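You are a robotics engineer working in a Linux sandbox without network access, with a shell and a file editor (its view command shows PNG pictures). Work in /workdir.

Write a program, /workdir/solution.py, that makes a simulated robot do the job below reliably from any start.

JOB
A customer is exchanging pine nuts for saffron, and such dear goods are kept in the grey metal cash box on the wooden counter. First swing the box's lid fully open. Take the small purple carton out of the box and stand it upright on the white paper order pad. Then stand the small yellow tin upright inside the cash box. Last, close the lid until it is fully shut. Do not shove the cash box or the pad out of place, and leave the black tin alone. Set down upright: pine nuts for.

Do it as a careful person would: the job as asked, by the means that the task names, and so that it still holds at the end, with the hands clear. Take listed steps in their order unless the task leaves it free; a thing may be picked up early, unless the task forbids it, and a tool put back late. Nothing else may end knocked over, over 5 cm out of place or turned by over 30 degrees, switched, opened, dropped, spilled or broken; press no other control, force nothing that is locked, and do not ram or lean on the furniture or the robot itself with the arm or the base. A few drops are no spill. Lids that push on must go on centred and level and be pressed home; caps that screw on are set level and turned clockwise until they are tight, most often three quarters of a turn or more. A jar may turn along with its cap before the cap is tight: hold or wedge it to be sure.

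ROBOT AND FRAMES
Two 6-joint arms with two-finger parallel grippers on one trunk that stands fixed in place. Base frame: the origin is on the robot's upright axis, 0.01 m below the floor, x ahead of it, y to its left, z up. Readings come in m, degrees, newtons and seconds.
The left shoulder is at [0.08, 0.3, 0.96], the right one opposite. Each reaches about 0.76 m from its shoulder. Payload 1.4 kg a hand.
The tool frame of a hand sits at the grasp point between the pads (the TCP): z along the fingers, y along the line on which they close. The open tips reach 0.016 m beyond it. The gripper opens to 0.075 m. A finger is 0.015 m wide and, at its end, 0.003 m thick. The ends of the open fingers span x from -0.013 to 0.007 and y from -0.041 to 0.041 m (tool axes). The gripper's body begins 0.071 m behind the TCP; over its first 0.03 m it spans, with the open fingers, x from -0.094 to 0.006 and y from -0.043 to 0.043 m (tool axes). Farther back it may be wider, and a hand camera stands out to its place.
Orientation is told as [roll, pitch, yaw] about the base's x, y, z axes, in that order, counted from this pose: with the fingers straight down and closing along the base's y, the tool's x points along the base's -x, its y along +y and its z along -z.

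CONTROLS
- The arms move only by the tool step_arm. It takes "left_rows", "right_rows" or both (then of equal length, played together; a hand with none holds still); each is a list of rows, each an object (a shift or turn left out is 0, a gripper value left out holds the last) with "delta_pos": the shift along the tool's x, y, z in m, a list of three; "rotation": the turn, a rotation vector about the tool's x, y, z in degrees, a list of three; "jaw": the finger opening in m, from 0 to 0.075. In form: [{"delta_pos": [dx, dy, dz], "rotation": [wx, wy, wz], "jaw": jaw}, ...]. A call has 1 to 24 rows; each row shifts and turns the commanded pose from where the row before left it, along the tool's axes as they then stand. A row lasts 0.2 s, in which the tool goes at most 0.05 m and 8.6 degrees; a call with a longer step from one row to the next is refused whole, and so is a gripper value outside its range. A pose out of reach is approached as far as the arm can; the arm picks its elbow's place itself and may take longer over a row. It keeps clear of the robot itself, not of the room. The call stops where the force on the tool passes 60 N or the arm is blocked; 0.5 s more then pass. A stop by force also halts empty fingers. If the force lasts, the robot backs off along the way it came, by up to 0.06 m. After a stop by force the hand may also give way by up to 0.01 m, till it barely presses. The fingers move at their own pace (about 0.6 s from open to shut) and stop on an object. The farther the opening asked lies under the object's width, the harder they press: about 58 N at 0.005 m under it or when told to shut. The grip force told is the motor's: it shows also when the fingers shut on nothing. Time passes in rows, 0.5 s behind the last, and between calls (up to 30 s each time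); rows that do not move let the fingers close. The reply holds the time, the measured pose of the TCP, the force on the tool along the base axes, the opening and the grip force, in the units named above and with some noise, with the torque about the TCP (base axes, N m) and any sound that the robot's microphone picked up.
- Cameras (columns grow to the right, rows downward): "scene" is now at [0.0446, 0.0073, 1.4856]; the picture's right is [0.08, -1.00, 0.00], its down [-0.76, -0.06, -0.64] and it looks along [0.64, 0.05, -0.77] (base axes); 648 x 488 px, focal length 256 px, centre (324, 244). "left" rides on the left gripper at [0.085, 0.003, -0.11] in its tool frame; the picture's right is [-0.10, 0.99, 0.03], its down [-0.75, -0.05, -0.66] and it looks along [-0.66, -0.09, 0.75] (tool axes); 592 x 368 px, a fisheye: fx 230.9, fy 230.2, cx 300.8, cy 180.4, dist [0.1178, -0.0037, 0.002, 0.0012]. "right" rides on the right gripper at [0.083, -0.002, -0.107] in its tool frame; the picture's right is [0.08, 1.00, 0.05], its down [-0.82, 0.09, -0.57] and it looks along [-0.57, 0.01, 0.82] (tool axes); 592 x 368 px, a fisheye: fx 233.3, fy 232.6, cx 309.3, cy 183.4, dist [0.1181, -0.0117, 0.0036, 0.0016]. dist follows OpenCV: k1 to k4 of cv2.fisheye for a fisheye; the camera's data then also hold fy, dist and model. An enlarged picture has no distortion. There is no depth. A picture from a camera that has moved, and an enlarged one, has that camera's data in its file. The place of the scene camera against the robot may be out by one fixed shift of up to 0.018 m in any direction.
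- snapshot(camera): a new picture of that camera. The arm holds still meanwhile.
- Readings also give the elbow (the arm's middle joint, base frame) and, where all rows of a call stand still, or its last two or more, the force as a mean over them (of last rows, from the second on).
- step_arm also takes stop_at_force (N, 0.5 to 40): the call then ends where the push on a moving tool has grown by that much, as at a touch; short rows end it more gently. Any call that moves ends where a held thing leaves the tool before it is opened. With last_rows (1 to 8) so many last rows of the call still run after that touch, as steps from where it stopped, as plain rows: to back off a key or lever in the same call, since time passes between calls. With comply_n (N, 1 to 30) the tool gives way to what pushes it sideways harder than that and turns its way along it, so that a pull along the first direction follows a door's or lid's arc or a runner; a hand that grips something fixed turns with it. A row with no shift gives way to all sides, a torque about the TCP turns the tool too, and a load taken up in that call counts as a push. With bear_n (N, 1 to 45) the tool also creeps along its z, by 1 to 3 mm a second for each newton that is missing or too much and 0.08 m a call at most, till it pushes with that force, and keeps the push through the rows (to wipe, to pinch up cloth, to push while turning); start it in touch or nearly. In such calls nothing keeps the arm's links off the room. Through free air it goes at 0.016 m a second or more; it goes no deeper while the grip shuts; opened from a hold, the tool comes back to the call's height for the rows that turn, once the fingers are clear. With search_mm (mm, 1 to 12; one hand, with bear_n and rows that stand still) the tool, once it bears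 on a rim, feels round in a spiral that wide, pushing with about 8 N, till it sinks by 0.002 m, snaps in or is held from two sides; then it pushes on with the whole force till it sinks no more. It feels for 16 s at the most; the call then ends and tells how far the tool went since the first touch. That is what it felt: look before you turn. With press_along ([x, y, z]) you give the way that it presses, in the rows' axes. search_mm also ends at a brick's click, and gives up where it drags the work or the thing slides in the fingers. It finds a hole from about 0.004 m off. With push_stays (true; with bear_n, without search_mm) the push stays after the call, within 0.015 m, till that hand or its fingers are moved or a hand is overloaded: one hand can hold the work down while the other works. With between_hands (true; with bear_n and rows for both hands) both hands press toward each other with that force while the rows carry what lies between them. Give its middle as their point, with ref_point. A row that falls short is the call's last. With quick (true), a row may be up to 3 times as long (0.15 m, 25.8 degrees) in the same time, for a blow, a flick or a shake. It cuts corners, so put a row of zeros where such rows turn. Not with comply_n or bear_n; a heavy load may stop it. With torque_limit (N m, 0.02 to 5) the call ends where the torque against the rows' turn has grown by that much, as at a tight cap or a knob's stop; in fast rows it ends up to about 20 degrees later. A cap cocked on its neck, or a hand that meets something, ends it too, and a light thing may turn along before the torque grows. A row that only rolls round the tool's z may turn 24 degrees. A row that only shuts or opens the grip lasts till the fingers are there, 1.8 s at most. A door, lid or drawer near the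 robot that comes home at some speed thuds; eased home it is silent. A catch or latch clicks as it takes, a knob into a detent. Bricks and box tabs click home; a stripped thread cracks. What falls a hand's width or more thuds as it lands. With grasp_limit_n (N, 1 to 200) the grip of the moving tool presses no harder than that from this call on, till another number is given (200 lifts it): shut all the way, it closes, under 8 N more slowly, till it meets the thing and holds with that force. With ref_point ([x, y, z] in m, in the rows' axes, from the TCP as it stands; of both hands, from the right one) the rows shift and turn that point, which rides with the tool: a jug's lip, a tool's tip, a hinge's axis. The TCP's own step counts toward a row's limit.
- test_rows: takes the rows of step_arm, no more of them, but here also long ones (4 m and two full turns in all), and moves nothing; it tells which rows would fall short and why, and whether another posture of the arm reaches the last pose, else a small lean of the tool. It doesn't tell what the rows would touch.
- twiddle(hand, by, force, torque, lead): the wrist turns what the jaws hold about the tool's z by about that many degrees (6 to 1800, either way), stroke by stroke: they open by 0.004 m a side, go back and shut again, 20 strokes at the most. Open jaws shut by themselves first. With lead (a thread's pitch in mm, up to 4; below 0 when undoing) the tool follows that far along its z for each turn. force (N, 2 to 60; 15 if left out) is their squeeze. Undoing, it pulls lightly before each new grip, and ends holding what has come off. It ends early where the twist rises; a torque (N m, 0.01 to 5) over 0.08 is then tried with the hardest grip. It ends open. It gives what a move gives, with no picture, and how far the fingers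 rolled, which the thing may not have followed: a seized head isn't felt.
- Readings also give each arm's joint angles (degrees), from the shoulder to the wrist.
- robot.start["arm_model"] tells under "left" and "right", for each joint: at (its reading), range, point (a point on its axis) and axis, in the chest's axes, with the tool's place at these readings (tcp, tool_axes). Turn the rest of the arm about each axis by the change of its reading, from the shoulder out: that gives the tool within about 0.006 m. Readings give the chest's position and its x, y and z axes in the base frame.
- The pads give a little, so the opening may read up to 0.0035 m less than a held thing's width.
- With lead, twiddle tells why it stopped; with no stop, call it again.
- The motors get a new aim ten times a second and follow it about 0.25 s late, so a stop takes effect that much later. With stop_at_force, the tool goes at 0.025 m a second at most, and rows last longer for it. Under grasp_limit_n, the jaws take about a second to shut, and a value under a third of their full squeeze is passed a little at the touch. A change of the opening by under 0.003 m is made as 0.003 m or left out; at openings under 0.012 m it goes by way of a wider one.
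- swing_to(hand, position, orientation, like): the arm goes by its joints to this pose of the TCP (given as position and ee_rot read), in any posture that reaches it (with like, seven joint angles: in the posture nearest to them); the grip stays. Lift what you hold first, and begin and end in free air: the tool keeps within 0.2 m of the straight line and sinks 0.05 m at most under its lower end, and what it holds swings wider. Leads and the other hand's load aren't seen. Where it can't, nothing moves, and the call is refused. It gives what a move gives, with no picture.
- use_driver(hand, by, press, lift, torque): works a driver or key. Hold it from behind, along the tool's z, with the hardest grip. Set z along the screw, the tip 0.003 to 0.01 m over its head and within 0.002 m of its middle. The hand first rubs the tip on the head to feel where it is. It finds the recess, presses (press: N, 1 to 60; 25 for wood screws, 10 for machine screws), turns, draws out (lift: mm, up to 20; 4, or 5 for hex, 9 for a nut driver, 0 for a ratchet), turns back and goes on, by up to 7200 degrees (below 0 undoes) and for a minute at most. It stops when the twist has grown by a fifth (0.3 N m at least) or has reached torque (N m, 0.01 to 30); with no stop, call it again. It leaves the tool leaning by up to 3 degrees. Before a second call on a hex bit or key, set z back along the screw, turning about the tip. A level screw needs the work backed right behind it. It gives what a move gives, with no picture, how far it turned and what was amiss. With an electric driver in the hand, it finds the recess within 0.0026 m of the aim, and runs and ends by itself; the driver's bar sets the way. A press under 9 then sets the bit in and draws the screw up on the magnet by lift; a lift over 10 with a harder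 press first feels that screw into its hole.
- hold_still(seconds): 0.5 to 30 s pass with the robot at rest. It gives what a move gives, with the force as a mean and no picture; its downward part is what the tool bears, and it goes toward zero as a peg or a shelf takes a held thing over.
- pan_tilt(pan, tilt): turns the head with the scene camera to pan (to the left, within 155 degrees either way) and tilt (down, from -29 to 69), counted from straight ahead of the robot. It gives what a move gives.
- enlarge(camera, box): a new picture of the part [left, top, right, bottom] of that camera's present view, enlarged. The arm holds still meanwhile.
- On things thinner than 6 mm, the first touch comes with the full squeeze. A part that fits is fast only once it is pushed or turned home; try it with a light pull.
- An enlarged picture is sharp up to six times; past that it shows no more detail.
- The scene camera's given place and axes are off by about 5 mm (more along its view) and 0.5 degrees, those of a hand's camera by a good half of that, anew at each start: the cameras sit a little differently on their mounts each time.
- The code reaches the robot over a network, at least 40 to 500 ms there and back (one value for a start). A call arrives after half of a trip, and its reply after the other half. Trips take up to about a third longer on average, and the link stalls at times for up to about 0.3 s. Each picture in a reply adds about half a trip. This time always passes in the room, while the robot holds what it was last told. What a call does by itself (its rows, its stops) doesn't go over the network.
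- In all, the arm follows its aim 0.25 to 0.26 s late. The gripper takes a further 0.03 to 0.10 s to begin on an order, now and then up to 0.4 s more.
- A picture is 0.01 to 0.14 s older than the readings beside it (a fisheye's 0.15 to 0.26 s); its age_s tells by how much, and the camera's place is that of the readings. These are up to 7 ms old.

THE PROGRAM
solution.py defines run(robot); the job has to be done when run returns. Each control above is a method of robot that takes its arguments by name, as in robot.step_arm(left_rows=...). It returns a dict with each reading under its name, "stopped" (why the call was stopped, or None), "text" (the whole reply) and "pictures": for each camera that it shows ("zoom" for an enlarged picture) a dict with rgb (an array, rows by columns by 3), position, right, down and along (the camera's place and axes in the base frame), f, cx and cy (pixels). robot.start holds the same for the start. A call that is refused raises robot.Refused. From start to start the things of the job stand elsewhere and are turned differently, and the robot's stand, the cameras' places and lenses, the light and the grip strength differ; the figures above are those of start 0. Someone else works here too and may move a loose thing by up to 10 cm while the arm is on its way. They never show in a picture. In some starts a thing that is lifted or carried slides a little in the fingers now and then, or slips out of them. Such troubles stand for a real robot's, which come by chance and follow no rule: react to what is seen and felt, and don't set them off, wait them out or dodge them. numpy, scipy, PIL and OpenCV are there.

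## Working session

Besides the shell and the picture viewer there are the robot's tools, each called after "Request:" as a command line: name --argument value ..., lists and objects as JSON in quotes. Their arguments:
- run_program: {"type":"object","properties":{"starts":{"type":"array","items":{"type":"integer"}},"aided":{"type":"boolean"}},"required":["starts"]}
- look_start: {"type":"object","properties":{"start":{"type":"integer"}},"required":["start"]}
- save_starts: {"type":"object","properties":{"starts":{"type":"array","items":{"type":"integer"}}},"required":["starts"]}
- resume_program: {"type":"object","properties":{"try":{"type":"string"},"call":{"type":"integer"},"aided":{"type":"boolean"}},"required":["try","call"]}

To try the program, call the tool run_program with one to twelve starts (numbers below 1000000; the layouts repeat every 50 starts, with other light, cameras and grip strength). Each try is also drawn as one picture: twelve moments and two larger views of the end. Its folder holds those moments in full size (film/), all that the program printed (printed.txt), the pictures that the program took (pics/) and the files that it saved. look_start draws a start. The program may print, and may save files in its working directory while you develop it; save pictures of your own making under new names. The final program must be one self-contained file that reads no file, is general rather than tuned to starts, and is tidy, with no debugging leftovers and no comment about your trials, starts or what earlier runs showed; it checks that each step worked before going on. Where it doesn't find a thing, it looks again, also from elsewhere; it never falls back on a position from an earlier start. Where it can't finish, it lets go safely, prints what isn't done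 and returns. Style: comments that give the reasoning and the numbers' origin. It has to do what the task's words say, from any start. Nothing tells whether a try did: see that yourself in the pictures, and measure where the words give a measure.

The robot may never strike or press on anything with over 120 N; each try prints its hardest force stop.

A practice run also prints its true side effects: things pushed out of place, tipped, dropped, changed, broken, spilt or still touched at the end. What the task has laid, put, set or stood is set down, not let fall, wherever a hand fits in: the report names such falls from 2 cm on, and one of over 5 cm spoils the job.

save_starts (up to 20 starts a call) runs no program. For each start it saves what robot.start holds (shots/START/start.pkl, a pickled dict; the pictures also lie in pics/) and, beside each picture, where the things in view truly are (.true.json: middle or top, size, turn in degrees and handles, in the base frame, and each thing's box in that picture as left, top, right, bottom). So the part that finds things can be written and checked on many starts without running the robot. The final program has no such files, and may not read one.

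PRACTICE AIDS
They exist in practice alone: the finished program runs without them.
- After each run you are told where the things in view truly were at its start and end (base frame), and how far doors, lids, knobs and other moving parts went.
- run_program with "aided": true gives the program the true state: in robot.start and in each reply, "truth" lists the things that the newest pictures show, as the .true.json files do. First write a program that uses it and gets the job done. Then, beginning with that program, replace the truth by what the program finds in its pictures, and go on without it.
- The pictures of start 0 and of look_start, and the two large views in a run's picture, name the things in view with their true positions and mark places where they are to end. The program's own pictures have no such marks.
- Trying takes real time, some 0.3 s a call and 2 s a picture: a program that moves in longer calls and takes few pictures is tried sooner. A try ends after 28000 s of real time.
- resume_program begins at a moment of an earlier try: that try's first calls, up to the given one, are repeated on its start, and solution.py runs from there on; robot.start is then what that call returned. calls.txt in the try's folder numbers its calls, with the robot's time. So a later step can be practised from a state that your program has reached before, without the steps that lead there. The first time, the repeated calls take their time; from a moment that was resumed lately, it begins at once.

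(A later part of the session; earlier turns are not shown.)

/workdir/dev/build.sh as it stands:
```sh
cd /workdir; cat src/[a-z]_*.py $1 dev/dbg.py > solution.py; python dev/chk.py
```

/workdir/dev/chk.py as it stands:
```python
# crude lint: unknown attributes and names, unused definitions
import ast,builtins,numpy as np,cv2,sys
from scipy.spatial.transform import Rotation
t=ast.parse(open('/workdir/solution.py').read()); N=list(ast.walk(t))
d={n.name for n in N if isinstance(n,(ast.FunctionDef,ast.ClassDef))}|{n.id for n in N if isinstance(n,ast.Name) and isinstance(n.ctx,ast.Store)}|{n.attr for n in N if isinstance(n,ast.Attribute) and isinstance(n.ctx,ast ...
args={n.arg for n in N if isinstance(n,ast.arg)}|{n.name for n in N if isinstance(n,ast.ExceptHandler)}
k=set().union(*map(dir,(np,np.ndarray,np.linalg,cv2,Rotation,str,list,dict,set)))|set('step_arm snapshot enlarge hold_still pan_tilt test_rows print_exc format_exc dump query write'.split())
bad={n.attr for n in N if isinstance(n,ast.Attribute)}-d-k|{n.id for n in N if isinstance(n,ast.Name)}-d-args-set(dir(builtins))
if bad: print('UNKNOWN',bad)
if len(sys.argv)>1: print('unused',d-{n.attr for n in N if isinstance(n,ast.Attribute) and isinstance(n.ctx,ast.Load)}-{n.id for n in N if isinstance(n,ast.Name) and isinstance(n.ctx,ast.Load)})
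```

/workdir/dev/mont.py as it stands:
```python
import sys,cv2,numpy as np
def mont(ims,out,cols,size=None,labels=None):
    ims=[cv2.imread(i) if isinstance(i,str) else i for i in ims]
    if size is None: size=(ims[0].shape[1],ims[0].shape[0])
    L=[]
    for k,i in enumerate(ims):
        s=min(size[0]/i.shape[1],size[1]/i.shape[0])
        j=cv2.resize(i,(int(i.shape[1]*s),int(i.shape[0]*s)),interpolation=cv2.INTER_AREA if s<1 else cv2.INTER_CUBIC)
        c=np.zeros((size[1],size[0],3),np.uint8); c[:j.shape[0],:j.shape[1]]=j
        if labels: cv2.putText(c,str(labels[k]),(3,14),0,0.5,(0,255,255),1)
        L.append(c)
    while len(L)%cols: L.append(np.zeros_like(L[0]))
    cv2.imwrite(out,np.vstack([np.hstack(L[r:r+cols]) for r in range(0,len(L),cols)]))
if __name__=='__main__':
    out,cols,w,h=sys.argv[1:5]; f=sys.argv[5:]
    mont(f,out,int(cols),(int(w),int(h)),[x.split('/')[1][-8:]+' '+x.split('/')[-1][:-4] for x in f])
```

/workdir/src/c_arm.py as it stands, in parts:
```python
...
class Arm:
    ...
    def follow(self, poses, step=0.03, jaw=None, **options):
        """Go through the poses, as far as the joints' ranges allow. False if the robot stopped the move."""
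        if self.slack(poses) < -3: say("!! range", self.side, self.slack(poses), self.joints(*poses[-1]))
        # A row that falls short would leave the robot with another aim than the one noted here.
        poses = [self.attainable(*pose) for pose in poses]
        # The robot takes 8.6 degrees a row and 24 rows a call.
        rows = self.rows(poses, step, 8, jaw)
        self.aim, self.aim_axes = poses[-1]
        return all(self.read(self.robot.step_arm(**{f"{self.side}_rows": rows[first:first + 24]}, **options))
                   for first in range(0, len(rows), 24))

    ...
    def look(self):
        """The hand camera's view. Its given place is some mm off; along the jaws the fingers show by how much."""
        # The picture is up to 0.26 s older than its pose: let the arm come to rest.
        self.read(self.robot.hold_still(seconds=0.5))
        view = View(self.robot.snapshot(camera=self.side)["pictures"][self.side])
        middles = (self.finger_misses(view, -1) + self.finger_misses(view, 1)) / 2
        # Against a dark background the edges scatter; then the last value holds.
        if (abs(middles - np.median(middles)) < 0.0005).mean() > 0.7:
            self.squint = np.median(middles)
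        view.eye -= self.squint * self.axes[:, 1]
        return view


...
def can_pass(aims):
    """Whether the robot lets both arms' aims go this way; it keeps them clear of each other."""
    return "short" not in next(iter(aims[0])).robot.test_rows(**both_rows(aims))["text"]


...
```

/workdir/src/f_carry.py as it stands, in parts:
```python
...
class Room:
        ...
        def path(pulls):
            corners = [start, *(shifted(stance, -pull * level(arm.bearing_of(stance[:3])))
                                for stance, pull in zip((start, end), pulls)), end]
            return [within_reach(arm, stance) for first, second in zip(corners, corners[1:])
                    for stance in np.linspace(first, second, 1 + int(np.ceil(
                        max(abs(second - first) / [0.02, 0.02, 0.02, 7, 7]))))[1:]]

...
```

Request:
run_program --starts '[1001,1005,1009,1013,1017,1021,1025,1029,1033,1037,1041,1047]'

```text
start 1001: the program ran to its end; ended at 378 s after 281 calls; force stops 0; side effects: none; picture: runs/101_start1001/film.png
truly, at the start (base frame, m): cash box lid middle [0.527, 0.048, 0.977], turned to -0.0 degrees (shut 0.0, open 105.0); saffron carton middle [0.509, 0.046, 0.929], turned 96.0 degrees; order pad middle [0.62, -0.232, 0.901], turned -168.0 degrees; pine nut tin middle [0.396, -0.221, 0.926], turned 134.0 degrees; pepper tin middle [0.419, -0.331, 0.926], turned 69.0 degrees; cash box middle [0.53, 0.048, 0.924], turned -84.0 degrees; cash register void key middle [0.648, -0.371, 1.065], slid to -0.0 (shut 0.0, open 0.004); cash register drawer middle [0.665, -0.521, 0.931], slid to 0.0 (shut 0.0, open 0.24); cash register drawer release key middle [0.651, -0.423, 1.065], slid to -0.0 (shut 0.0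, open 0.004); cash register total key middle [0.657, -0.527, 1.065], slid to -0.0 (shut 0.0, open 0.004); cash register bag key middle [0.698, -0.369, 1.065], slid to -0.0 (shut 0.0, open 0.004); cash register juice key middle [0.701, -0.42, 1.065], slid to -0.0 (shut 0.0, open 0.004)
truly, at the end (base frame, m): cash box lid middle [0.525, 0.046, 0.977], turned to -0.0 degrees (shut 0.0, open 105.0); saffron carton middle [0.624, -0.226, 0.933], turned 89.0 degrees; order pad middle [0.62, -0.232, 0.901], turned -168.0 degrees; pine nut tin middle [0.522, 0.04, 0.93], turned 89.0 degrees; cash box top [0.527, 0.046, 0.901], turned -85.0 degrees; pepper tin middle [0.419, -0.331, 0.926], turned 69.0 degrees; cash register drawer release key middle [0.651, -0.423, 1.065], slid to -0.0 (shut 0.0, open 0.004); cash register void key middle [0.648, -0.371, 1.065], slid to -0.0 (shut 0.0, open 0.004); cash register total key middle [0.657, -0.527, 1.065], slid to -0.0 (shut 0.0, open 0.004); cash register juice key middle [0.701, -0.42, 1.065], slid to -0.0 (shut 0.0, open 0.004); cash register bag key middle [0.698, -0.369, 1.065], slid to -0.0 (shut 0.0, open 0.004); cash register chestnuts key middle [0.704, -0.472, 1.065], slid to -0.0 (shut 0.0, open 0.004); cash register drawer middle [0.665, -0.521, 0.931], slid to 0.0 (shut 0.0, open 0.24); cash register parsley key middle [0.707, -0.524, 1.065], slid to -0.0 (shut 0.0, open 0.004)
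truly, parts that move: cash box lid turns from 0 (shut) to 105 (open) degrees: -0 at the start, -0 to 105 on the way, -0 at the end; cash register void key slides from 0 (shut) to 4 (open) mm: -0 at the start, -0 to -0 on the way, -0 at the end; cash register drawer slides from 0 (shut) to 240 (open) mm: 0 at the start, 0 to 0 on the way, 0 at the end; cash register drawer release key slides from 0 (shut) to 4 (open) mm: -0 at the start, -0 to -0 on the way, -0 at the end; cash register total key slides from 0 (shut) to 4 (open) mm: -0 at the start, -0 to -0 on the way, -0 at the end; cash register bag key slides from 0 (shut) to 4 (open) mm: -0 at the start, -0 to -0 on the way, -0 at the end; cash register juice key slides from 0 (shut) to 4 (open) mm: -0 at the start, -0 to -0 on the way, -0 at the end; cash register chestnuts key slides from 0 (shut) to 4 (open) mm: -0 at the start, -0 to -0 on the way, -0 at the end
Done.

start 1005: the simulator could not run this start; take another

start 1009: the program ran to its end; ended at 386 s after 289 calls; force stops 0; side effects: none; picture: runs/101_start1009/film.png
truly, at the start (base frame, m): cash box lid middle [0.569, -0.012, 0.987], turned to -0.0 degrees (shut 0.0, open 105.0); saffron carton middle [0.55, -0.008, 0.94], turned 78.0 degrees; order pad middle [0.604, -0.312, 0.91], turned -43.0 degrees; pine nut tin middle [0.379, -0.145, 0.936], turned -16.0 degrees; pepper tin middle [0.388, -0.39, 0.936], turned 93.0 degrees; cash box middle [0.571, -0.012, 0.934], turned -102.0 degrees; cash register void key middle [0.611, -0.491, 1.074], slid to -0.0 (shut 0.0, open 0.004)
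truly, at the end (base frame, m): cash box lid middle [0.573, -0.014, 0.987], turned to -0.0 degrees (shut 0.0, open 105.0); saffron carton middle [0.607, -0.305, 0.944], turned 89.0 degrees; order pad middle [0.604, -0.312, 0.91], turned -43.0 degrees; pine nut tin middle [0.567, -0.018, 0.94], turned 25.0 degrees; cash box top [0.575, -0.014, 0.91], turned -103.0 degrees; pepper tin middle [0.388, -0.39, 0.936], turned 93.0 degrees; cash register void key middle [0.611, -0.491, 1.074], slid to -0.0 (shut 0.0, open 0.004); cash register drawer release key middle [0.605, -0.543, 1.074], slid to -0.0 (shut 0.0, open 0.004); cash register total key middle [0.594, -0.646, 1.074], slid to -0.0 (shut 0.0, open 0.004); cash register bag key middle [0.661, -0.497, 1.074], slid to -0.0 (shut 0.0, open 0.004); cash register juice key middle [0.655, -0.548, 1.074], slid to -0.0 (shut 0.0, open 0.004); cash register chestnuts key middle [0.65, -0.6, 1.074], slid to -0.0 (shut 0.0, open 0.004); cash register drawer middle [0.603, -0.641, 0.94], slid to 0.0 (shut 0.0, open 0.24); cash register parsley key middle [0.644, -0.652, 1.074], slid to -0.0 (shut 0.0, open 0.004); cash register granita key middle [0.71, -0.502, 1.074], slid to -0.0 (shut 0.0, open 0.004); cash register wine key middle [0.705, -0.554, 1.074], slid to -0.0 (shut 0.0, open 0.004)
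truly, parts that move: cash box lid turns from 0 (shut) to 105 (open) degrees: -0 at the start, -0 to 105 on the way, -0 at the end; cash register void key slides from 0 (shut) to 4 (open) mm: -0 at the start, -0 to -0 on the way, -0 at the end; cash register drawer release key slides from 0 (shut) to 4 (open) mm: -0 at the start, -0 to -0 on the way, -0 at the end; cash register total key slides from 0 (shut) to 4 (open) mm: -0 at the start, -0 to -0 on the way, -0 at the end; cash register bag key slides from 0 (shut) to 4 (open) mm: -0 at the start, -0 to -0 on the way, -0 at the end; cash register juice key slides from 0 (shut) to 4 (open) mm: -0 at the start, -0 to -0 on the way, -0 at the end; cash register chestnuts key slides from 0 (shut) to 4 (open) mm: -0 at the start, -0 to -0 on the way, -0 at the end; cash register drawer slides from 0 (shut) to 240 (open) mm: 0 at the start, 0 to 0 on the way, 0 at the end
Done.

start 1013: the program ran to its end; ended at 444 s after 283 calls; force stops 0; side effects: none; picture: runs/101_start1013/film.png
truly, at the start (base frame, m): cash box lid middle [0.548, 0.096, 0.979], turned to -0.0 degrees (shut 0.0, open 105.0); saffron carton middle [0.531, 0.091, 0.939], turned 107.0 degrees; order pad middle [0.582, -0.228, 0.908], turned 36.0 degrees; pine nut tin middle [0.425, -0.197, 0.934], turned -165.0 degrees; pepper tin middle [0.444, -0.285, 0.934], turned 131.0 degrees; cash box middle [0.55, 0.097, 0.93], turned -73.0 degrees; cash register void key middle [0.666, -0.359, 1.072], slid to -0.0 (shut 0.0, open 0.004); cash register drawer release key middle [0.67, -0.411, 1.072], slid to -0.0 (shut 0.0, open 0.004); cash register drawer middle [0.686, -0.508, 0.938], slid to 0.0 (shut 0.0, open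 0.24)
truly, at the end (base frame, m): cash box lid middle [0.555, 0.094, 0.979], turned to -0.0 degrees (shut 0.0, open 105.0); saffron carton middle [0.578, -0.223, 0.943], turned 47.0 degrees; order pad middle [0.584, -0.228, 0.908], turned 36.0 degrees; pine nut tin middle [0.558, 0.097, 0.938], turned -77.0 degrees; cash box top [0.557, 0.095, 0.908], turned -76.0 degrees; pepper tin middle [0.444, -0.285, 0.934], turned 131.0 degrees; cash register drawer release key middle [0.67, -0.411, 1.072], slid to -0.0 (shut 0.0, open 0.004); cash register void key middle [0.666, -0.359, 1.072], slid to -0.0 (shut 0.0, open 0.004); cash register total key middle [0.679, -0.515, 1.072], slid to -0.0 (shut 0.0, open 0.004); cash register juice key middle [0.72, -0.407, 1.072], slid to -0.0 (shut 0.0, open 0.004); cash register bag key middle [0.715, -0.355, 1.072], slid to -0.0 (shut 0.0, open 0.004); cash register chestnuts key middle [0.724, -0.459, 1.072], slid to -0.0 (shut 0.0, open 0.004)
truly, parts that move: cash box lid turns from 0 (shut) to 105 (open) degrees: -0 at the start, -0 to 105 on the way, -0 at the end; cash register void key slides from 0 (shut) to 4 (open) mm: -0 at the start, -0 to -0 on the way, -0 at the end; cash register drawer release key slides from 0 (shut) to 4 (open) mm: -0 at the start, -0 to -0 on the way, -0 at the end; cash register drawer slides from 0 (shut) to 240 (open) mm: 0 at the start, 0 to 0 on the way, 0 at the end; cash register bag key slides from 0 (shut) to 4 (open) mm: -0 at the start, -0 to -0 on the way, -0 at the end; cash register juice key slides from 0 (shut) to 4 (open) mm: -0 at the start, -0 to -0 on the way, -0 at the end; cash register total key slides from 0 (shut) to 4 (open) mm: -0 at the start, -0 to -0 on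 the way, -0 at the end; cash register chestnuts key slides from 0 (shut) to 4 (open) mm: -0 at the start, -0 to -0 on the way, -0 at the end
Done.

start 1017: the program ran to its end; ended at 615 s after 396 calls; force stops 0; side effects: none; picture: runs/101_start1017/film.png
truly, at the start (base frame, m): cash box lid middle [0.597, 0.074, 0.976], turned to -0.0 degrees (shut 0.0, open 105.0); saffron carton middle [0.579, 0.074, 0.931], turned 90.0 degrees; order pad middle [0.65, -0.253, 0.901], turned 60.0 degrees; pine nut tin middle [0.532, -0.221, 0.926], turned 5.0 degrees; pepper tin middle [0.407, -0.305, 0.926], turned 47.0 degrees; cash box middle [0.6, 0.074, 0.924], turned -90.0 degrees; cash register drawer release key middle [0.627, -0.478, 1.065], slid to -0.0 (shut 0.0, open 0.004); cash register total key middle [0.616, -0.582, 1.065], slid to -0.0 (shut 0.0, open 0.004); cash register void key middle [0.632, -0.426, 1.065], slid to -0.0 (shut 0.0, open 0.004); cash register drawer middle [0.625, -0.576, 0.931], slid to 0.0 (shut 0.0, open 0.24); cash register chestnuts key middle [0.671, -0.535, 1.065], slid to -0.0 (shut 0.0, open 0.004); cash register juice key middle [0.677, -0.483, 1.065], slid to -0.0 (shut 0.0, open 0.004)
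truly, at the end (base frame, m): cash box lid middle [0.592, 0.079, 0.976], turned to -0.0 degrees (shut 0.0, open 105.0); saffron carton middle [0.655, -0.252, 0.935], turned 12.0 degrees; order pad middle [0.65, -0.253, 0.901], turned 60.0 degrees; pine nut tin middle [0.587, 0.084, 0.93], turned 40.0 degrees; cash box top [0.594, 0.079, 0.901], turned -89.0 degrees; pepper tin middle [0.407, -0.305, 0.926], turned 47.0 degrees; cash register drawer release key middle [0.627, -0.478, 1.065], slid to -0.0 (shut 0.0, open 0.004); cash register void key middle [0.632, -0.426, 1.065], slid to -0.0 (shut 0.0, open 0.004); cash register total key middle [0.616, -0.582, 1.065], slid to -0.0 (shut 0.0, open 0.004); cash register juice key middle [0.677, -0.483, 1.065], slid to -0.0 (shut 0.0, open 0.004); cash register bag key middle [0.682, -0.431, 1.065], slid to -0.0 (shut 0.0, open 0.004); cash register chestnuts key middle [0.671, -0.535, 1.065], slid to -0.0 (shut 0.0, open 0.004); cash register parsley key middle [0.666, -0.587, 1.065], slid to -0.0 (shut 0.0, open 0.004); cash register drawer middle [0.625, -0.576, 0.931], slid to 0.0 (shut 0.0, open 0.24)
truly, parts that move: cash box lid turns from 0 (shut) to 105 (open) degrees: -0 at the start, -0 to 105 on the way, -0 at the end; cash register drawer release key slides from 0 (shut) to 4 (open) mm: -0 at the start, -0 to -0 on the way, -0 at the end; cash register total key slides from 0 (shut) to 4 (open) mm: -0 at the start, -0 to -0 on the way, -0 at the end; cash register void key slides from 0 (shut) to 4 (open) mm: -0 at the start, -0 to -0 on the way, -0 at the end; cash register drawer slides from 0 (shut) to 240 (open) mm: 0 at the start, 0 to 0 on the way, 0 at the end; cash register chestnuts key slides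 from 0 (shut) to 4 (open) mm: -0 at the start, -0 to -0 on the way, -0 at the end; cash register juice key slides from 0 (shut) to 4 (open) mm: -0 at the start, -0 to -0 on the way, -0 at the end; cash register bag key slides from 0 (shut) to 4 (open) mm: -0 at the start, -0 to -0 on the way, -0 at the end
Done.

start 1021: the program ran to its end; ended at 331 s after 258 calls; force stops 0; side effects: cash box tipped; cash box was pushed out of place; picture: runs/101_start1021/film.png
truly, at the start (base frame, m): cash box lid middle [0.597, 0.096, 0.967], turned to -0.0 degrees (shut 0.0, open 105.0); saffron carton middle [0.579, 0.096, 0.926], turned 91.0 degrees; order pad middle [0.656, -0.136, 0.896], turned -22.0 degrees; pine nut tin middle [0.464, 0.016, 0.921], turned 107.0 degrees; pepper tin middle [0.467, -0.293, 0.921], turned 41.0 degrees; cash box middle [0.599, 0.096, 0.918], turned -89.0 degrees; cash register void key middle [0.697, -0.336, 1.06], slid to -0.0 (shut 0.0, open 0.004); cash register drawer release key middle [0.698, -0.388, 1.06], slid to -0.0 (shut 0.0, open 0.004); cash register drawer middle [0.709, -0.486, 0.926], slid to 0.0 (shut 0.0, open 0.24)
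truly, at the end (base frame, m): cash box lid middle [0.734, 0.139, 0.923], turned to 105.0 degrees (shut 0.0, open 105.0); saffron carton middle [0.665, -0.003, 0.931], turned 125.0 degrees; order pad middle [0.656, -0.136, 0.896], turned -22.0 degrees; pine nut tin middle [0.523, -0.075, 0.921], turned 167.0 degrees; cash box top [0.59, 0.036, 0.957], turned -55.0 degrees; pepper tin middle [0.467, -0.293, 0.921], turned 41.0 degrees; cash register drawer release key middle [0.698, -0.388, 1.06], slid to -0.0 (shut 0.0, open 0.004); cash register total key middle [0.7, -0.492, 1.06], slid to -0.0 (shut 0.0, open 0.004); cash register void key middle [0.697, -0.336, 1.06], slid to -0.0 (shut 0.0, open 0.004)
truly, parts that move: cash box lid turns from 0 (shut) to 105 (open) degrees: -0 at the start, -0 to 105 on the way, 105 at the end; cash register void key slides from 0 (shut) to 4 (open) mm: -0 at the start, -0 to -0 on the way, -0 at the end; cash register drawer release key slides from 0 (shut) to 4 (open) mm: -0 at the start, -0 to -0 on the way, -0 at the end; cash register drawer slides from 0 (shut) to 240 (open) mm: 0 at the start, 0 to 0 on the way, 0 at the end; cash register total key slides from 0 (shut) to 4 (open) mm: -0 at the start, -0 to -0 on the way, -0 at the end; cash register bag key slides from 0 (shut) to 4 (open) mm: -0 at the start, -0 to -0 on the way, -0 at the end; cash register granita key slides from 0 (shut) to 4 (open) mm: -0 at the start, -0 to -0 on the way, -0 at the end; cash register juice key slides from 0 (shut) to 4 (open) mm: -0 at the start, -0 to -0 on the way, -0 at the end
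Not done: stand the carton on the pad, stand the tin in the box, shut the lid (the purple carton is nowhere to be seen).

start 1025: the program ran to its end; ended at 473 s after 327 calls; force stops 0; side effects: none; picture: runs/101_start1025/film.png
truly, at the start (base frame, m): cash box lid middle [0.561, 0.026, 0.967], turned to -0.0 degrees (shut 0.0, open 105.0); saffron carton middle [0.544, 0.024, 0.925], turned 96.0 degrees; order pad middle [0.568, -0.233, 0.897], turned -38.0 degrees; pine nut tin middle [0.433, -0.224, 0.922], turned -81.0 degrees; pepper tin middle [0.405, -0.352, 0.922], turned 116.0 degrees; cash box middle [0.563, 0.026, 0.918], turned -84.0 degrees; cash register void key middle [0.634, -0.413, 1.061], slid to -0.0 (shut 0.0, open 0.004); cash register drawer release key middle [0.633, -0.465, 1.061], slid to -0.0 (shut 0.0, open 0.004)
truly, at the end (base frame, m): cash box lid middle [0.56, 0.021, 0.967], turned to -0.0 degrees (shut 0.0, open 105.0); saffron carton middle [0.573, -0.23, 0.929], turned 17.0 degrees; order pad middle [0.568, -0.233, 0.897], turned -38.0 degrees; pine nut tin middle [0.556, 0.024, 0.926], turned -81.0 degrees; cash box top [0.562, 0.021, 0.897], turned -84.0 degrees; pepper tin middle [0.405, -0.352, 0.922], turned 116.0 degrees; cash register void key middle [0.634, -0.413, 1.061], slid to -0.0 (shut 0.0, open 0.004); cash register drawer release key middle [0.633, -0.465, 1.061], slid to -0.0 (shut 0.0, open 0.004); cash register total key middle [0.632, -0.569, 1.061], slid to -0.0 (shut 0.0, open 0.004); cash register bag key middle [0.684, -0.414, 1.061], slid to -0.0 (shut 0.0, open 0.004); cash register juice key middle [0.683, -0.466, 1.061], slid to -0.0 (shut 0.0, open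 0.004); cash register chestnuts key middle [0.682, -0.518, 1.061], slid to -0.0 (shut 0.0, open 0.004); cash register parsley key middle [0.682, -0.57, 1.061], slid to -0.0 (shut 0.0, open 0.004); cash register drawer middle [0.64, -0.563, 0.927], slid to 0.0 (shut 0.0, open 0.24)
truly, parts that move: cash box lid turns from 0 (shut) to 105 (open) degrees: -0 at the start, -0 to 105 on the way, -0 at the end; cash register void key slides from 0 (shut) to 4 (open) mm: -0 at the start, -0 to -0 on the way, -0 at the end; cash register drawer release key slides from 0 (shut) to 4 (open) mm: -0 at the start, -0 to -0 on the way, -0 at the end; cash register bag key slides from 0 (shut) to 4 (open) mm: -0 at the start, -0 to -0 on the way, -0 at the end; cash register total key slides from 0 (shut) to 4 (open) mm: -0 at the start, -0 to -0 on the way, -0 at the end; cash register juice key slides from 0 (shut) to 4 (open) mm: -0 at the start, -0 to -0 on the way, -0 at the end; cash register chestnuts key slides from 0 (shut) to 4 (open) mm: -0 at the start, -0 to -0 on the way, -0 at the end; cash register parsley key slides from 0 (shut) to 4 (open) mm: -0 at the start, -0 to -0 on the way, -0 at the end
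Done.

start 1029: the simulator could not run this start; take another

start 1033: the program ran to its end; ended at 503 s after 324 calls; force stops 0; side effects: none; picture: runs/101_start1033/film.png
truly, at the start (base frame, m): cash box lid middle [0.556, 0.041, 0.98], turned to -0.0 degrees (shut 0.0, open 105.0); saffron carton middle [0.54, 0.035, 0.939], turned 111.0 degrees; order pad middle [0.538, -0.194, 0.911], turned 179.0 degrees; pine nut tin middle [0.401, -0.117, 0.936], turned -50.0 degrees; pepper tin middle [0.399, -0.345, 0.936], turned 101.0 degrees; cash box middle [0.558, 0.042, 0.932], turned -69.0 degrees; cash register void key middle [0.638, -0.378, 1.075], slid to -0.0 (shut 0.0, open 0.004); cash register drawer release key middle [0.639, -0.43, 1.075], slid to -0.0 (shut 0.0, open 0.004)
truly, at the end (base frame, m): cash box lid middle [0.558, 0.04, 0.98], turned to -0.0 degrees (shut 0.0, open 105.0); saffron carton middle [0.544, -0.197, 0.943], turned 76.0 degrees; order pad middle [0.542, -0.195, 0.911], turned 179.0 degrees; pine nut tin middle [0.56, 0.046, 0.94], turned -48.0 degrees; cash box top [0.56, 0.041, 0.911], turned -72.0 degrees; pepper tin middle [0.399, -0.345, 0.936], turned 101.0 degrees; cash register drawer release key middle [0.639, -0.43, 1.075], slid to -0.0 (shut 0.0, open 0.004); cash register void key middle [0.638, -0.378, 1.075], slid to -0.0 (shut 0.0, open 0.004); cash register total key middle [0.641, -0.534, 1.075], slid to -0.0 (shut 0.0, open 0.004); cash register juice key middle [0.689, -0.429, 1.075], slid to -0.0 (shut 0.0, open 0.004); cash register bag key middle [0.688, -0.377, 1.075], slid to -0.0 (shut 0.0, open 0.004); cash register chestnuts key middle [0.69, -0.481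, 1.075], slid to -0.0 (shut 0.0, open 0.004); cash register drawer middle [0.649, -0.527, 0.941], slid to 0.0 (shut 0.0, open 0.24); cash register parsley key middle [0.691, -0.533, 1.075], slid to -0.0 (shut 0.0, open 0.004)
truly, parts that move: cash box lid turns from 0 (shut) to 105 (open) degrees: -0 at the start, -0 to 105 on the way, -0 at the end; cash register void key slides from 0 (shut) to 4 (open) mm: -0 at the start, -0 to -0 on the way, -0 at the end; cash register drawer release key slides from 0 (shut) to 4 (open) mm: -0 at the start, -0 to -0 on the way, -0 at the end; cash register bag key slides from 0 (shut) to 4 (open) mm: -0 at the start, -0 to -0 on the way, -0 at the end; cash register juice key slides from 0 (shut) to 4 (open) mm: -0 at the start, -0 to -0 on the way, -0 at the end; cash register total key slides from 0 (shut) to 4 (open) mm: -0 at the start, -0 to -0 on the way, -0 at the end; cash register chestnuts key slides from 0 (shut) to 4 (open) mm: -0 at the start, -0 to -0 on the way, -0 at the end; cash register drawer slides from 0 (shut) to 240 (open) mm: 0 at the start, 0 to 0 on the way, 0 at the end
Done.

start 1037: the program ran to its end; ended at 389 s after 306 calls; force stops 0; side effects: none; picture: runs/101_start1037/film.png
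truly, at the start (base frame, m): cash box lid middle [0.492, 0.058, 0.976], turned to -0.0 degrees (shut 0.0, open 105.0); saffron carton middle [0.475, 0.056, 0.937], turned 99.0 degrees; order pad middle [0.502, -0.255, 0.907], turned 163.0 degrees; pine nut tin middle [0.482, -0.158, 0.932], turned -129.0 degrees; pepper tin middle [0.365, -0.341, 0.932], turned 38.0 degrees; cash box middle [0.494, 0.058, 0.928], turned -81.0 degrees; cash register drawer release key middle [0.605, -0.48, 1.071], slid to -0.0 (shut 0.0, open 0.004); cash register void key middle [0.603, -0.428, 1.071], slid to -0.0 (shut 0.0, open 0.004); cash register total key middle [0.608, -0.584, 1.071], slid to -0.0 (shut 0.0, open 0.004); cash register drawer middle [0.616, -0.577, 0.937], slid to 0.0 (shut 0.0, open 0.24); cash register juice key middle [0.655, -0.478, 1.071], slid to -0.0 (shut 0.0, open 0.004); cash register bag key middle [0.653, -0.426, 1.071], slid to -0.0 (shut 0.0, open 0.004); cash register chestnuts key middle [0.656, -0.53, 1.071], slid to -0.0 (shut 0.0, open 0.004); cash register parsley key middle [0.658, -0.582, 1.071], slid to -0.0 (shut 0.0, open 0.004)
truly, at the end (base frame, m): cash box lid middle [0.493, 0.055, 0.976], turned to -0.0 degrees (shut 0.0, open 105.0); saffron carton middle [0.514, -0.266, 0.942], turned 90.0 degrees; order pad middle [0.502, -0.255, 0.907], turned 163.0 degrees; pine nut tin middle [0.492, 0.069, 0.936], turned -108.0 degrees; cash box top [0.495, 0.055, 0.907], turned -84.0 degrees; pepper tin middle [0.365, -0.341, 0.932], turned 38.0 degrees; cash register void key middle [0.603, -0.428, 1.071], slid to -0.0 (shut 0.0, open 0.004); cash register drawer release key middle [0.605, -0.48, 1.071], slid to -0.0 (shut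 0.0, open 0.004); cash register total key middle [0.608, -0.584, 1.071], slid to -0.0 (shut 0.0, open 0.004); cash register bag key middle [0.653, -0.426, 1.071], slid to -0.0 (shut 0.0, open 0.004); cash register juice key middle [0.655, -0.478, 1.071], slid to -0.0 (shut 0.0, open 0.004); cash register chestnuts key middle [0.656, -0.53, 1.071], slid to -0.0 (shut 0.0, open 0.004); cash register parsley key middle [0.658, -0.582, 1.071], slid to -0.0 (shut 0.0, open 0.004); cash register drawer middle [0.616, -0.577, 0.937], slid to 0.0 (shut 0.0, open 0.24); cash register granita key middle [0.703, -0.425, 1.071], slid to -0.0 (shut 0.0, open 0.004); cash register wine key middle [0.705, -0.477, 1.071], slid to -0.0 (shut 0.0, open 0.004)
truly, parts that move: cash box lid turns from 0 (shut) to 105 (open) degrees: -0 at the start, -0 to 105 on the way, -0 at the end; cash register drawer release key slides from 0 (shut) to 4 (open) mm: -0 at the start, -0 to -0 on the way, -0 at the end; cash register void key slides from 0 (shut) to 4 (open) mm: -0 at the start, -0 to -0 on the way, -0 at the end; cash register total key slides from 0 (shut) to 4 (open) mm: -0 at the start, -0 to -0 on the way, -0 at the end; cash register drawer slides from 0 (shut) to 240 (open) mm: 0 at the start, 0 to 0 on the way, 0 at the end; cash register juice key slides from 0 (shut) to 4 (open) mm: -0 at the start, -0 to -0 on the way, -0 at the end; cash register bag key slides from 0 (shut) to 4 (open) mm: -0 at the start, -0 to -0 on the way, -0 at the end; cash register chestnuts key slides from 0 (shut) to 4 (open) mm: -0 at the start, -0 to -0 on the way, -0 at the end
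Done.

start 1041: the program ran to its end; ended at 472 s after 286 calls; force stops 0; side effects: none; picture: runs/101_start1041/film.png
truly, at the start (base frame, m): cash box lid middle [0.499, -0.002, 0.981], turned to -0.0 degrees (shut 0.0, open 105.0); saffron carton middle [0.483, 0.002, 0.943], turned 76.0 degrees; order pad middle [0.614, -0.2, 0.914], turned 1.0 degrees; pine nut tin middle [0.448, -0.195, 0.938], turned -76.0 degrees; pepper tin middle [0.403, -0.407, 0.938], turned 63.0 degrees; cash box middle [0.501, -0.002, 0.934], turned -104.0 degrees; cash register void key middle [0.651, -0.389, 1.078], slid to -0.0 (shut 0.0, open 0.004)
truly, at the end (base frame, m): cash box lid middle [0.505, -0.012, 0.981], turned to -0.0 degrees (shut 0.0, open 105.0); saffron carton middle [0.625, -0.213, 0.948], turned 134.0 degrees; order pad middle [0.614, -0.2, 0.914], turned 1.0 degrees; pine nut tin middle [0.509, 0.004, 0.942], turned -87.0 degrees; cash box top [0.507, -0.012, 0.913], turned -107.0 degrees; pepper tin middle [0.403, -0.407, 0.938], turned 63.0 degrees; cash register void key middle [0.651, -0.389, 1.078], slid to -0.0 (shut 0.0, open 0.004); cash register drawer release key middle [0.656, -0.44, 1.078], slid to -0.0 (shut 0.0, open 0.004); cash register total key middle [0.665, -0.544, 1.078], slid to -0.0 (shut 0.0, open 0.004); cash register bag key middle [0.701, -0.384, 1.078], slid to -0.0 (shut 0.0, open 0.004); cash register juice key middle [0.705, -0.436, 1.078], slid to -0.0 (shut 0.0, open 0.004); cash register chestnuts key middle [0.71, -0.488, 1.078], slid to -0.0 (shut 0.0, open 0.004)
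truly, parts that move: cash box lid turns from 0 (shut) to 105 (open) degrees: -0 at the start, -0 to 105 on the way, -0 at the end; cash register void key slides from 0 (shut) to 4 (open) mm: -0 at the start, -0 to -0 on the way, -0 at the end; cash register drawer release key slides from 0 (shut) to 4 (open) mm: -0 at the start, -0 to -0 on the way, -0 at the end; cash register bag key slides from 0 (shut) to 4 (open) mm: -0 at the start, -0 to -0 on the way, -0 at the end; cash register total key slides from 0 (shut) to 4 (open) mm: -0 at the start, -0 to -0 on the way, -0 at the end; cash register juice key slides from 0 (shut) to 4 (open) mm: -0 at the start, -0 to -0 on the way, -0 at the end; cash register chestnuts key slides from 0 (shut) to 4 (open) mm: -0 at the start, -0 to -0 on the way, -0 at the end; cash register parsley key slides from 0 (shut) to 4 (open) mm: -0 at the start, -0 to -0 on the way, -0 at the end
Done.

start 1047: the program ran to its end; ended at 453 s after 344 calls; force stops 0; side effects: none; picture: runs/101_start1047/film.png
truly, at the start (base frame, m): cash box lid middle [0.588, 0.12, 0.962], turned to -0.0 degrees (shut 0.0, open 105.0); order pad middle [0.553, -0.09, 0.895], turned -88.0 degrees; pine nut tin middle [0.418, 0.072, 0.921], turned -85.0 degrees; pepper tin middle [0.412, -0.253, 0.921], turned 43.0 degrees; cash box middle [0.59, 0.12, 0.916], turned -113.0 degrees; cash register total key middle [0.604, -0.434, 1.059], slid to -0.0 (shut 0.0, open 0.004); card terminal clear key middle [0.441, -0.78, 0.944], slid to -0.0 (shut 0.0, open 0.004); cash register drawer middle [0.613, -0.428, 0.925], slid to 0.0 (shut 0.0, open 0.24); cash register drawer release key middle [0.614, -0.33, 1.059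], slid to -0.0 (shut 0.0, open 0.004); card terminal 7 key middle [0.476, -0.784, 0.944], slid to -0.0 (shut 0.0, open 0.004); card terminal 0 key middle [0.438, -0.814, 0.944], slid to -0.0 (shut 0.0, open 0.004); cash register parsley key middle [0.654, -0.438, 1.059], slid to -0.0 (shut 0.0, open 0.004); cash register void key middle [0.618, -0.278, 1.059], slid to -0.0 (shut 0.0, open 0.004); cash register chestnuts key middle [0.659, -0.386, 1.059], slid to -0.0 (shut 0.0, open 0.004); card terminal 4 key middle [0.511, -0.787, 0.944], slid to -0.0 (shut 0.0, open 0.004); card terminal 8 key middle [0.473, -0.817, 0.944], slid to -0.0 (shut 0.0, open 0.004)
truly, at the end (base frame, m): cash box lid middle [0.572, 0.118, 0.962], turned to -0.0 degrees (shut 0.0, open 105.0); saffron carton middle [0.564, -0.077, 0.928], turned 30.0 degrees; order pad middle [0.553, -0.091, 0.895], turned -88.0 degrees; pine nut tin middle [0.581, 0.123, 0.925], turned -55.0 degrees; cash box top [0.574, 0.118, 0.895], turned -109.0 degrees; pepper tin middle [0.412, -0.253, 0.921], turned 43.0 degrees; cash register total key middle [0.604, -0.434, 1.059], slid to -0.0 (shut 0.0, open 0.004); cash register drawer release key middle [0.614, -0.33, 1.059], slid to -0.0 (shut 0.0, open 0.004); cash register void key middle [0.618, -0.278, 1.059], slid to -0.0 (shut 0.0, open 0.004); cash register parsley key middle [0.654, -0.438, 1.059], slid to -0.0 (shut 0.0, open 0.004); cash register drawer middle [0.613, -0.428, 0.925], slid to 0.0 (shut 0.0, open 0.24); cash register chestnuts key middle [0.659, -0.386, 1.059], slid to -0.0 (shut 0.0, open 0.004); cash register juice key middle [0.663, -0.334, 1.059], slid to -0.0 (shut 0.0, open 0.004); cash register bag key middle [0.668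, -0.283, 1.059], slid to -0.0 (shut 0.0, open 0.004); card terminal clear key middle [0.441, -0.78, 0.944], slid to -0.0 (shut 0.0, open 0.004); cash register delivery key middle [0.704, -0.442, 1.059], slid to -0.0 (shut 0.0, open 0.004)
truly, parts that move: cash box lid turns from 0 (shut) to 105 (open) degrees: -0 at the start, -0 to 105 on the way, -0 at the end; cash register total key slides from 0 (shut) to 4 (open) mm: -0 at the start, -0 to -0 on the way, -0 at the end; card terminal clear key slides from 0 (shut) to 4 (open) mm: -0 at the start, -0 to -0 on the way, -0 at the end; cash register drawer slides from 0 (shut) to 240 (open) mm: 0 at the start, 0 to 0 on the way, 0 at the end; cash register drawer release key slides from 0 (shut) to 4 (open) mm: -0 at the start, -0 to -0 on the way, -0 at the end; card terminal 7 key slides from 0 (shut) to 4 (open) mm: -0 at the start, -0 to -0 on the way, -0 at the end; card terminal 0 key slides from 0 (shut) to 4 (open) mm: -0 at the start, -0 to -0 on the way, -0 at the end; cash register parsley key slides from 0 (shut) to 4 (open) mm: -0 at the start, -0 to -0 on the way, -0 at the end
Done.
```

View /workdir/runs/101_start1021/film.png

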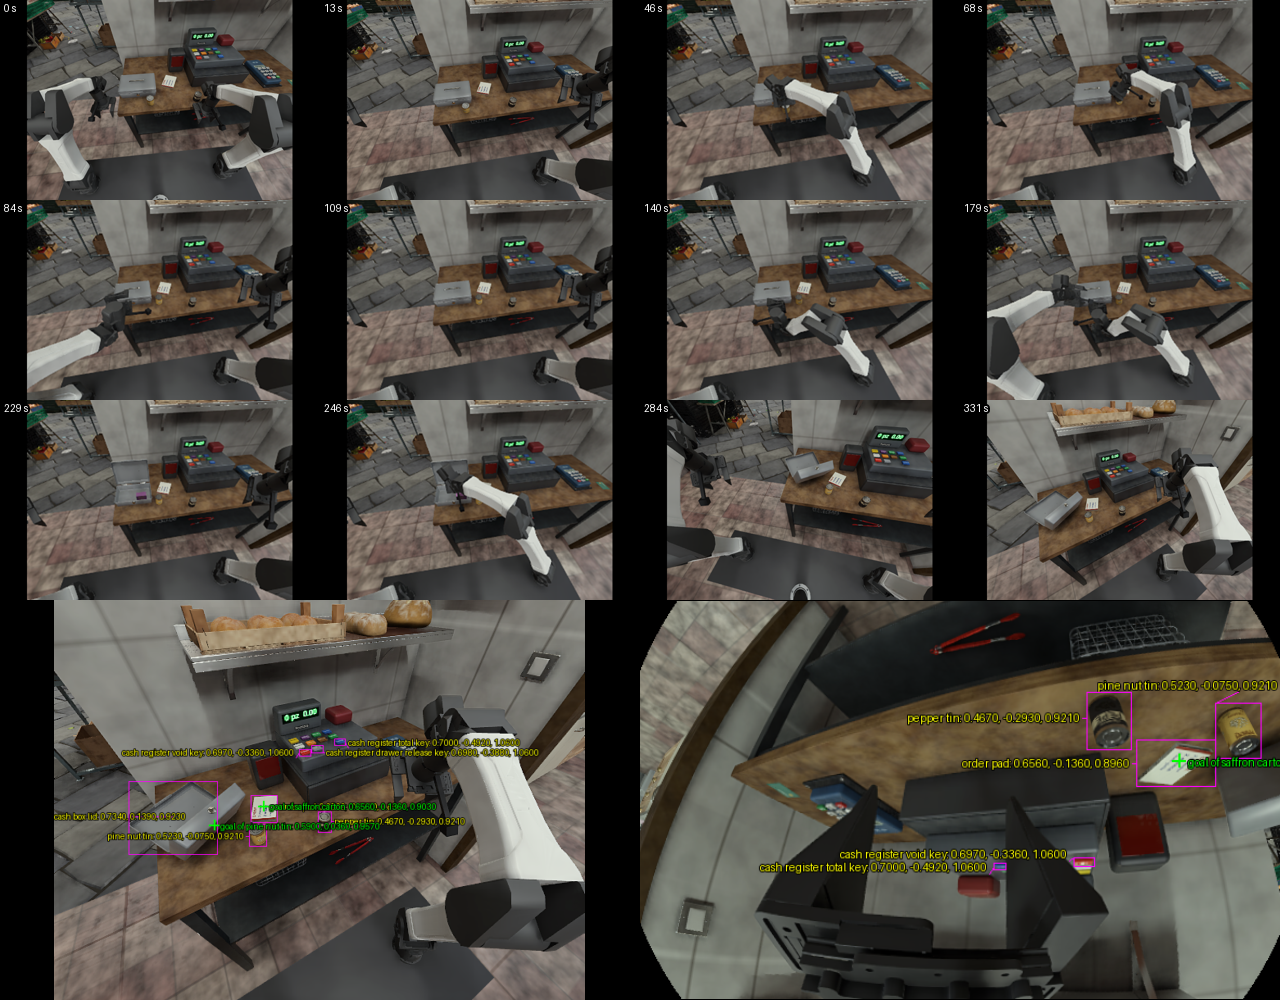

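```bash
cd /workdir; awk '{k=$4; if(k==p){n++}else{if(p)printf "%s-%s(%s) %s x%d; ", a,l,t,p,n; a=$1;t=$2;n=1}; p=k;l=$1} END{print a,p,n}' runs/101_start1021/calls.txt | sed 's/step_arm/S/g; s/test_rows/T/g; s/snapshot/snap/g; s/enlarge/E/g; s/hold_still/H/g' | cut -c1-5000; ls runs/101_start1021/pics | grep png | tr '\n' ' '; ls runs/101_start1021/film
```

```text
1-4(2.0) S x4; 5-5(8.7) pan_tilt x1; 6-6(8.8) snap x1; 7-7(10.2) E x1; 8-8(11.4) pan_tilt x1; 9-9(11.5) snap x1; 10-10(12.1) E x1; 11-11(13.3) pan_tilt x1; 12-12(13.4) snap x1; 13-14(14.4) E x2; 15-15(14.9) T x1; 16-16(16.0) pan_tilt x1; 17-17(16.0) snap x1; 18-18(16.5) E x1; 19-19(35.4) S x1; 20-20(36.5) H x1; 21-21(36.5) snap x1; 22-22(38.8) S x1; 23-23(39.8) H x1; 24-24(39.9) snap x1; 25-57(41.1) S x33; 58-58(78.4) pan_tilt x1; 59-59(78.4) snap x1; 60-60(78.8) E x1; 61-62(83.7) S x2; 63-63(85.9) H x1; 64-64(85.9) snap x1; 65-65(87.0) S x1; 66-66(87.1) E x1; 67-67(87.9) S x1; 68-68(88.0) E x1; 69-69(88.8) S x1; 70-70(88.9) E x1; 71-71(89.7) S x1; 72-72(89.8) E x1; 73-73(90.6) S x1; 74-74(90.7) E x1; 75-75(91.5) S x1; 76-76(91.5) E x1; 77-77(92.4) S x1; 78-78(92.4) E x1; 79-79(93.3) S x1; 80-80(93.3) E x1; 81-81(94.2) S x1; 82-82(94.2) E x1; 83-83(95.0) S x1; 84-84(95.1) E x1; 85-85(95.9) S x1; 86-86(96.0) E x1; 87-87(96.8) S x1; 88-88(96.9) E x1; 89-89(97.8) S x1; 90-90(97.8) E x1; 91-91(98.6) S x1; 92-92(98.7) E x1; 93-93(99.5) S x1; 94-94(99.6) E x1; 95-95(100.4) S x1; 96-96(100.5) E x1; 97-97(101.9) S x1; 98-98(103.0) H x1; 99-99(103.0) snap x1; 100-104(104.5) S x5; 105-105(121.7) H x1; 106-106(121.7) snap x1; 107-107(123.1) S x1; 108-108(124.1) H x1; 109-109(124.2) snap x1; 110-115(125.8) S x6; 116-116(129.7) E x1; 117-117(130.5) S x1; 118-118(130.6) E x1; 119-119(131.4) S x1; 120-120(131.5) E x1; 121-121(132.3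) S x1; 122-122(132.4) E x1; 123-123(133.2) S x1; 124-124(133.2) E x1; 125-125(134.1) S x1; 126-126(134.2) E x1; 127-127(135.0) S x1; 128-128(135.0) E x1; 129-129(135.9) S x1; 130-130(135.9) E x1; 131-131(136.8) S x1; 132-132(136.8) E x1; 133-133(137.7) S x1; 134-134(137.7) E x1; 135-135(138.6) S x1; 136-136(138.6) E x1; 137-137(139.5) S x1; 138-138(139.5) E x1; 139-139(140.4) S x1; 140-140(140.4) E x1; 141-160(141.5) S x20; 161-161(164.0) T x1; 162-162(167.9) S x1; 163-163(168.0) T x1; 164-164(169.4) S x1; 165-165(169.4) T x1; 166-166(172.2) S x1; 167-167(172.3) T x1; 168-168(173.6) S x1; 169-169(173.7) T x1; 170-170(174.6) S x1; 171-171(174.7) T x1; 172-172(175.7) S x1; 173-173(175.7) T x1; 174-174(177.3) S x1; 175-175(177.3) T x1; 176-176(179.3) S x1; 177-177(179.4) T x1; 178-178(180.5) S x1; 179-179(180.6) T x1; 180-180(182.9) S x1; 181-181(183.0) T x1; 182-200(185.3) S x19; 201-201(229.7) pan_tilt x1; 202-202(229.8) snap x1; 203-203(229.9) E x1; 204-204(231.1) pan_tilt x1; 205-205(231.1) snap x1; 206-206(232.2) pan_tilt x1; 207-207(232.3) snap x1; 208-209(236.1) E x2; 210-210(246.0) S x1; 211-211(247.0) H x1; 212-212(247.1) snap x1; 213-213(248.9) S x1; 214-214(249.9) H x1; 215-215(250.0) snap x1; 216-236(250.9) S x21; 237-237(277.2) pan_tilt x1; 238-238(277.2) snap x1; 239-239(284.2) pan_tilt x1; 240-240(284.2) snap x1; 241-241(290.7) pan_tilt x1; 242-242(290.7) snap x1; 243-243(299.7) S x1; 244-244(300.7) H x1; 245-245(300.8) snap x1; 246-247(310.8) S x2; 248-248(314.8) H x1; 249-249(314.8) snap x1; 250-250(324.0) S x1; 251-251(324.1) T x1; 252 S 7
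000_left.png 000_right.png 000_scene.png 007_scene.png 008_zoom.png 010_scene.png 011_zoom.png 013_scene.png 014_zoom.png 015_zoom.png 018_scene.png 019_zoom.png 023_right.png 026_right.png 069_scene.png 070_zoom.png 075_left.png 077_zoom.png 079_zoom.png 082_zoom.png 084_zoom.png 086_zoom.png 088_zoom.png 090_zoom.png 092_zoom.png 095_zoom.png 097_zoom.png 099_zoom.png 101_zoom.png 103_zoom.png 105_zoom.png 108_zoom.png 110_zoom.png 113_left.png 122_right.png 125_right.png 133_zoom.png 135_zoom.png 137_zoom.png 139_zoom.png 142_zoom.png 144_zoom.png 146_zoom.png 148_zoom.png 150_zoom.png 152_zoom.png 154_zoom.png 156_zoom.png 159_zoom.png 229_scene.png 230_zoom.png 232_scene.png 234_scene.png 235_zoom.png 236_zoom.png 240_right.png 243_right.png 268_scene.png 270_scene.png 272_scene.png 275_left.png 280_right.png 00_0s.png
01_13s.png
02_46s.png
03_68s.png
04_84s.png
05_109s.png
06_140s.png
07_179s.png
08_229s.png
09_246s.png
10_284s.png
11_331s.png
```

```bash
cd /workdir; python - <<'E'
import cv2,sys; sys.path.insert(0,'dev')
from mont import mont
n=['235_zoom','240_right','243_right']
ims=[cv2.imread(f'runs/101_start1021/pics/{k}.png') for k in n]; ims=[ims[0]]+[i[::-1,::-1].copy() for i in ims[1:]]
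mont(ims,'pics/m.png',3,(560,380),n)
E
sed -n 214,238p runs/101_start1021/calls.txt | tr '\n' ';'; sh dev/build.sh
```

```text
214 249.9 s hold_still;215 250.0 s snapshot;216 250.9 s step_arm;217 251.7 s step_arm;218 252.4 s step_arm;219 253.2 s step_arm;220 253.9 s step_arm;221 254.7 s step_arm;222 255.5 s step_arm;223 256.2 s step_arm;224 257.0 s step_arm;225 257.8 s step_arm;226 258.5 s step_arm;227 259.3 s step_arm;228 260.1 s step_arm;229 260.8 s step_arm;230 261.6 s step_arm;231 262.3 s step_arm;232 263.1 s step_arm;233 264.5 s step_arm;234 267.4 s step_arm;235 271.1 s step_arm;236 276.1 s step_arm;237 277.2 s pan_tilt;238 277.2 s snapshot;UNKNOWN {'_JOB'}
```

View /workdir/pics/m.png

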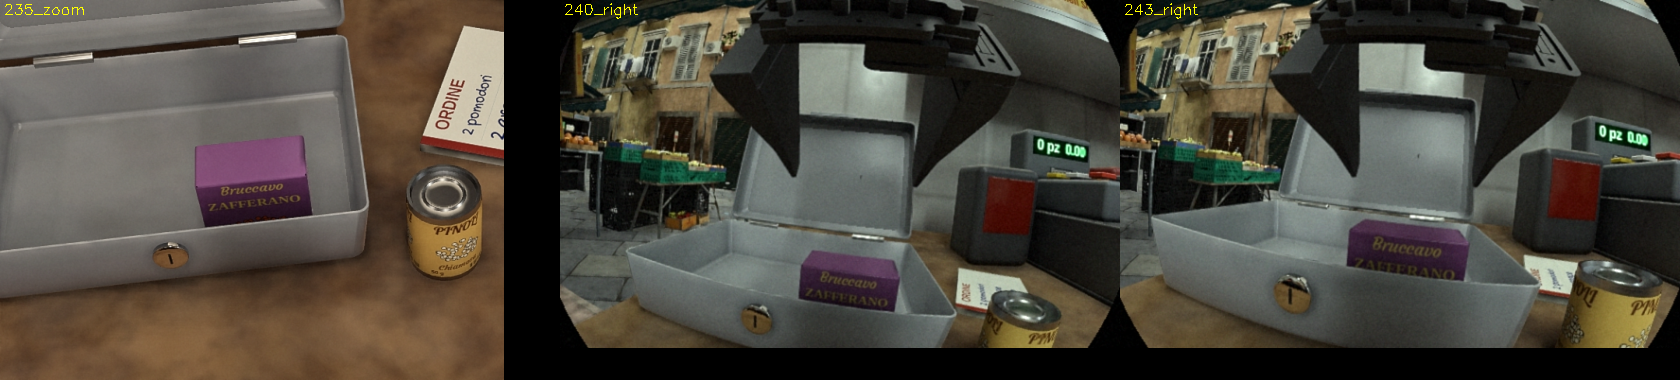

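Request:
run_program --starts '[1021]' --aided true

```text
start 1021: the program ran to its end; ended at 435 s after 347 calls; force stops 0; side effects: none; picture: runs/102_start1021/film.png
truly, at the start (base frame, m): cash box lid middle [0.597, 0.096, 0.967], turned to -0.0 degrees (shut 0.0, open 105.0); saffron carton middle [0.579, 0.096, 0.926], turned 91.0 degrees; order pad middle [0.656, -0.136, 0.896], turned -22.0 degrees; pine nut tin middle [0.464, 0.016, 0.921], turned 107.0 degrees; pepper tin middle [0.467, -0.293, 0.921], turned 41.0 degrees; cash box middle [0.599, 0.096, 0.918], turned -89.0 degrees; cash register void key middle [0.697, -0.336, 1.06], slid to -0.0 (shut 0.0, open 0.004); cash register drawer release key middle [0.698, -0.388, 1.06], slid to -0.0 (shut 0.0, open 0.004); cash register drawer middle [0.709, -0.486, 0.926], slid to 0.0 (shut 0.0, open 0.24)
truly, at the end (base frame, m): cash box lid middle [0.597, 0.092, 0.967], turned to -0.0 degrees (shut 0.0, open 105.0); saffron carton middle [0.662, -0.134, 0.93], turned 105.0 degrees; order pad middle [0.656, -0.136, 0.896], turned -22.0 degrees; pine nut tin middle [0.582, 0.169, 0.925], turned 173.0 degrees; cash box top [0.599, 0.092, 0.896], turned -89.0 degrees; pepper tin middle [0.467, -0.293, 0.921], turned 41.0 degrees; cash register drawer release key middle [0.698, -0.388, 1.06], slid to -0.0 (shut 0.0, open 0.004); cash register total key middle [0.7, -0.492, 1.06], slid to -0.0 (shut 0.0, open 0.004); cash register void key middle [0.697, -0.336, 1.06], slid to -0.0 (shut 0.0, open 0.004)
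truly, parts that move: cash box lid turns from 0 (shut) to 105 (open) degrees: -0 at the start, -0 to 105 on the way, -0 at the end; cash register void key slides from 0 (shut) to 4 (open) mm: -0 at the start, -0 to -0 on the way, -0 at the end; cash register drawer release key slides from 0 (shut) to 4 (open) mm: -0 at the start, -0 to -0 on the way, -0 at the end; cash register drawer slides from 0 (shut) to 240 (open) mm: 0 at the start, 0 to 0 on the way, 0 at the end; cash register total key slides from 0 (shut) to 4 (open) mm: -0 at the start, -0 to -0 on the way, -0 at the end; cash register bag key slides from 0 (shut) to 4 (open) mm: -0 at the start, -0 to -0 on the way, -0 at the end; cash register granita key slides from 0 (shut) to 4 (open) mm: -0 at the start, -0 to -0 on the way, -0 at the end; cash register juice key slides from 0 (shut) to 4 (open) mm: -0 at the start, -0 to -0 on the way, -0 at the end
Done.
```

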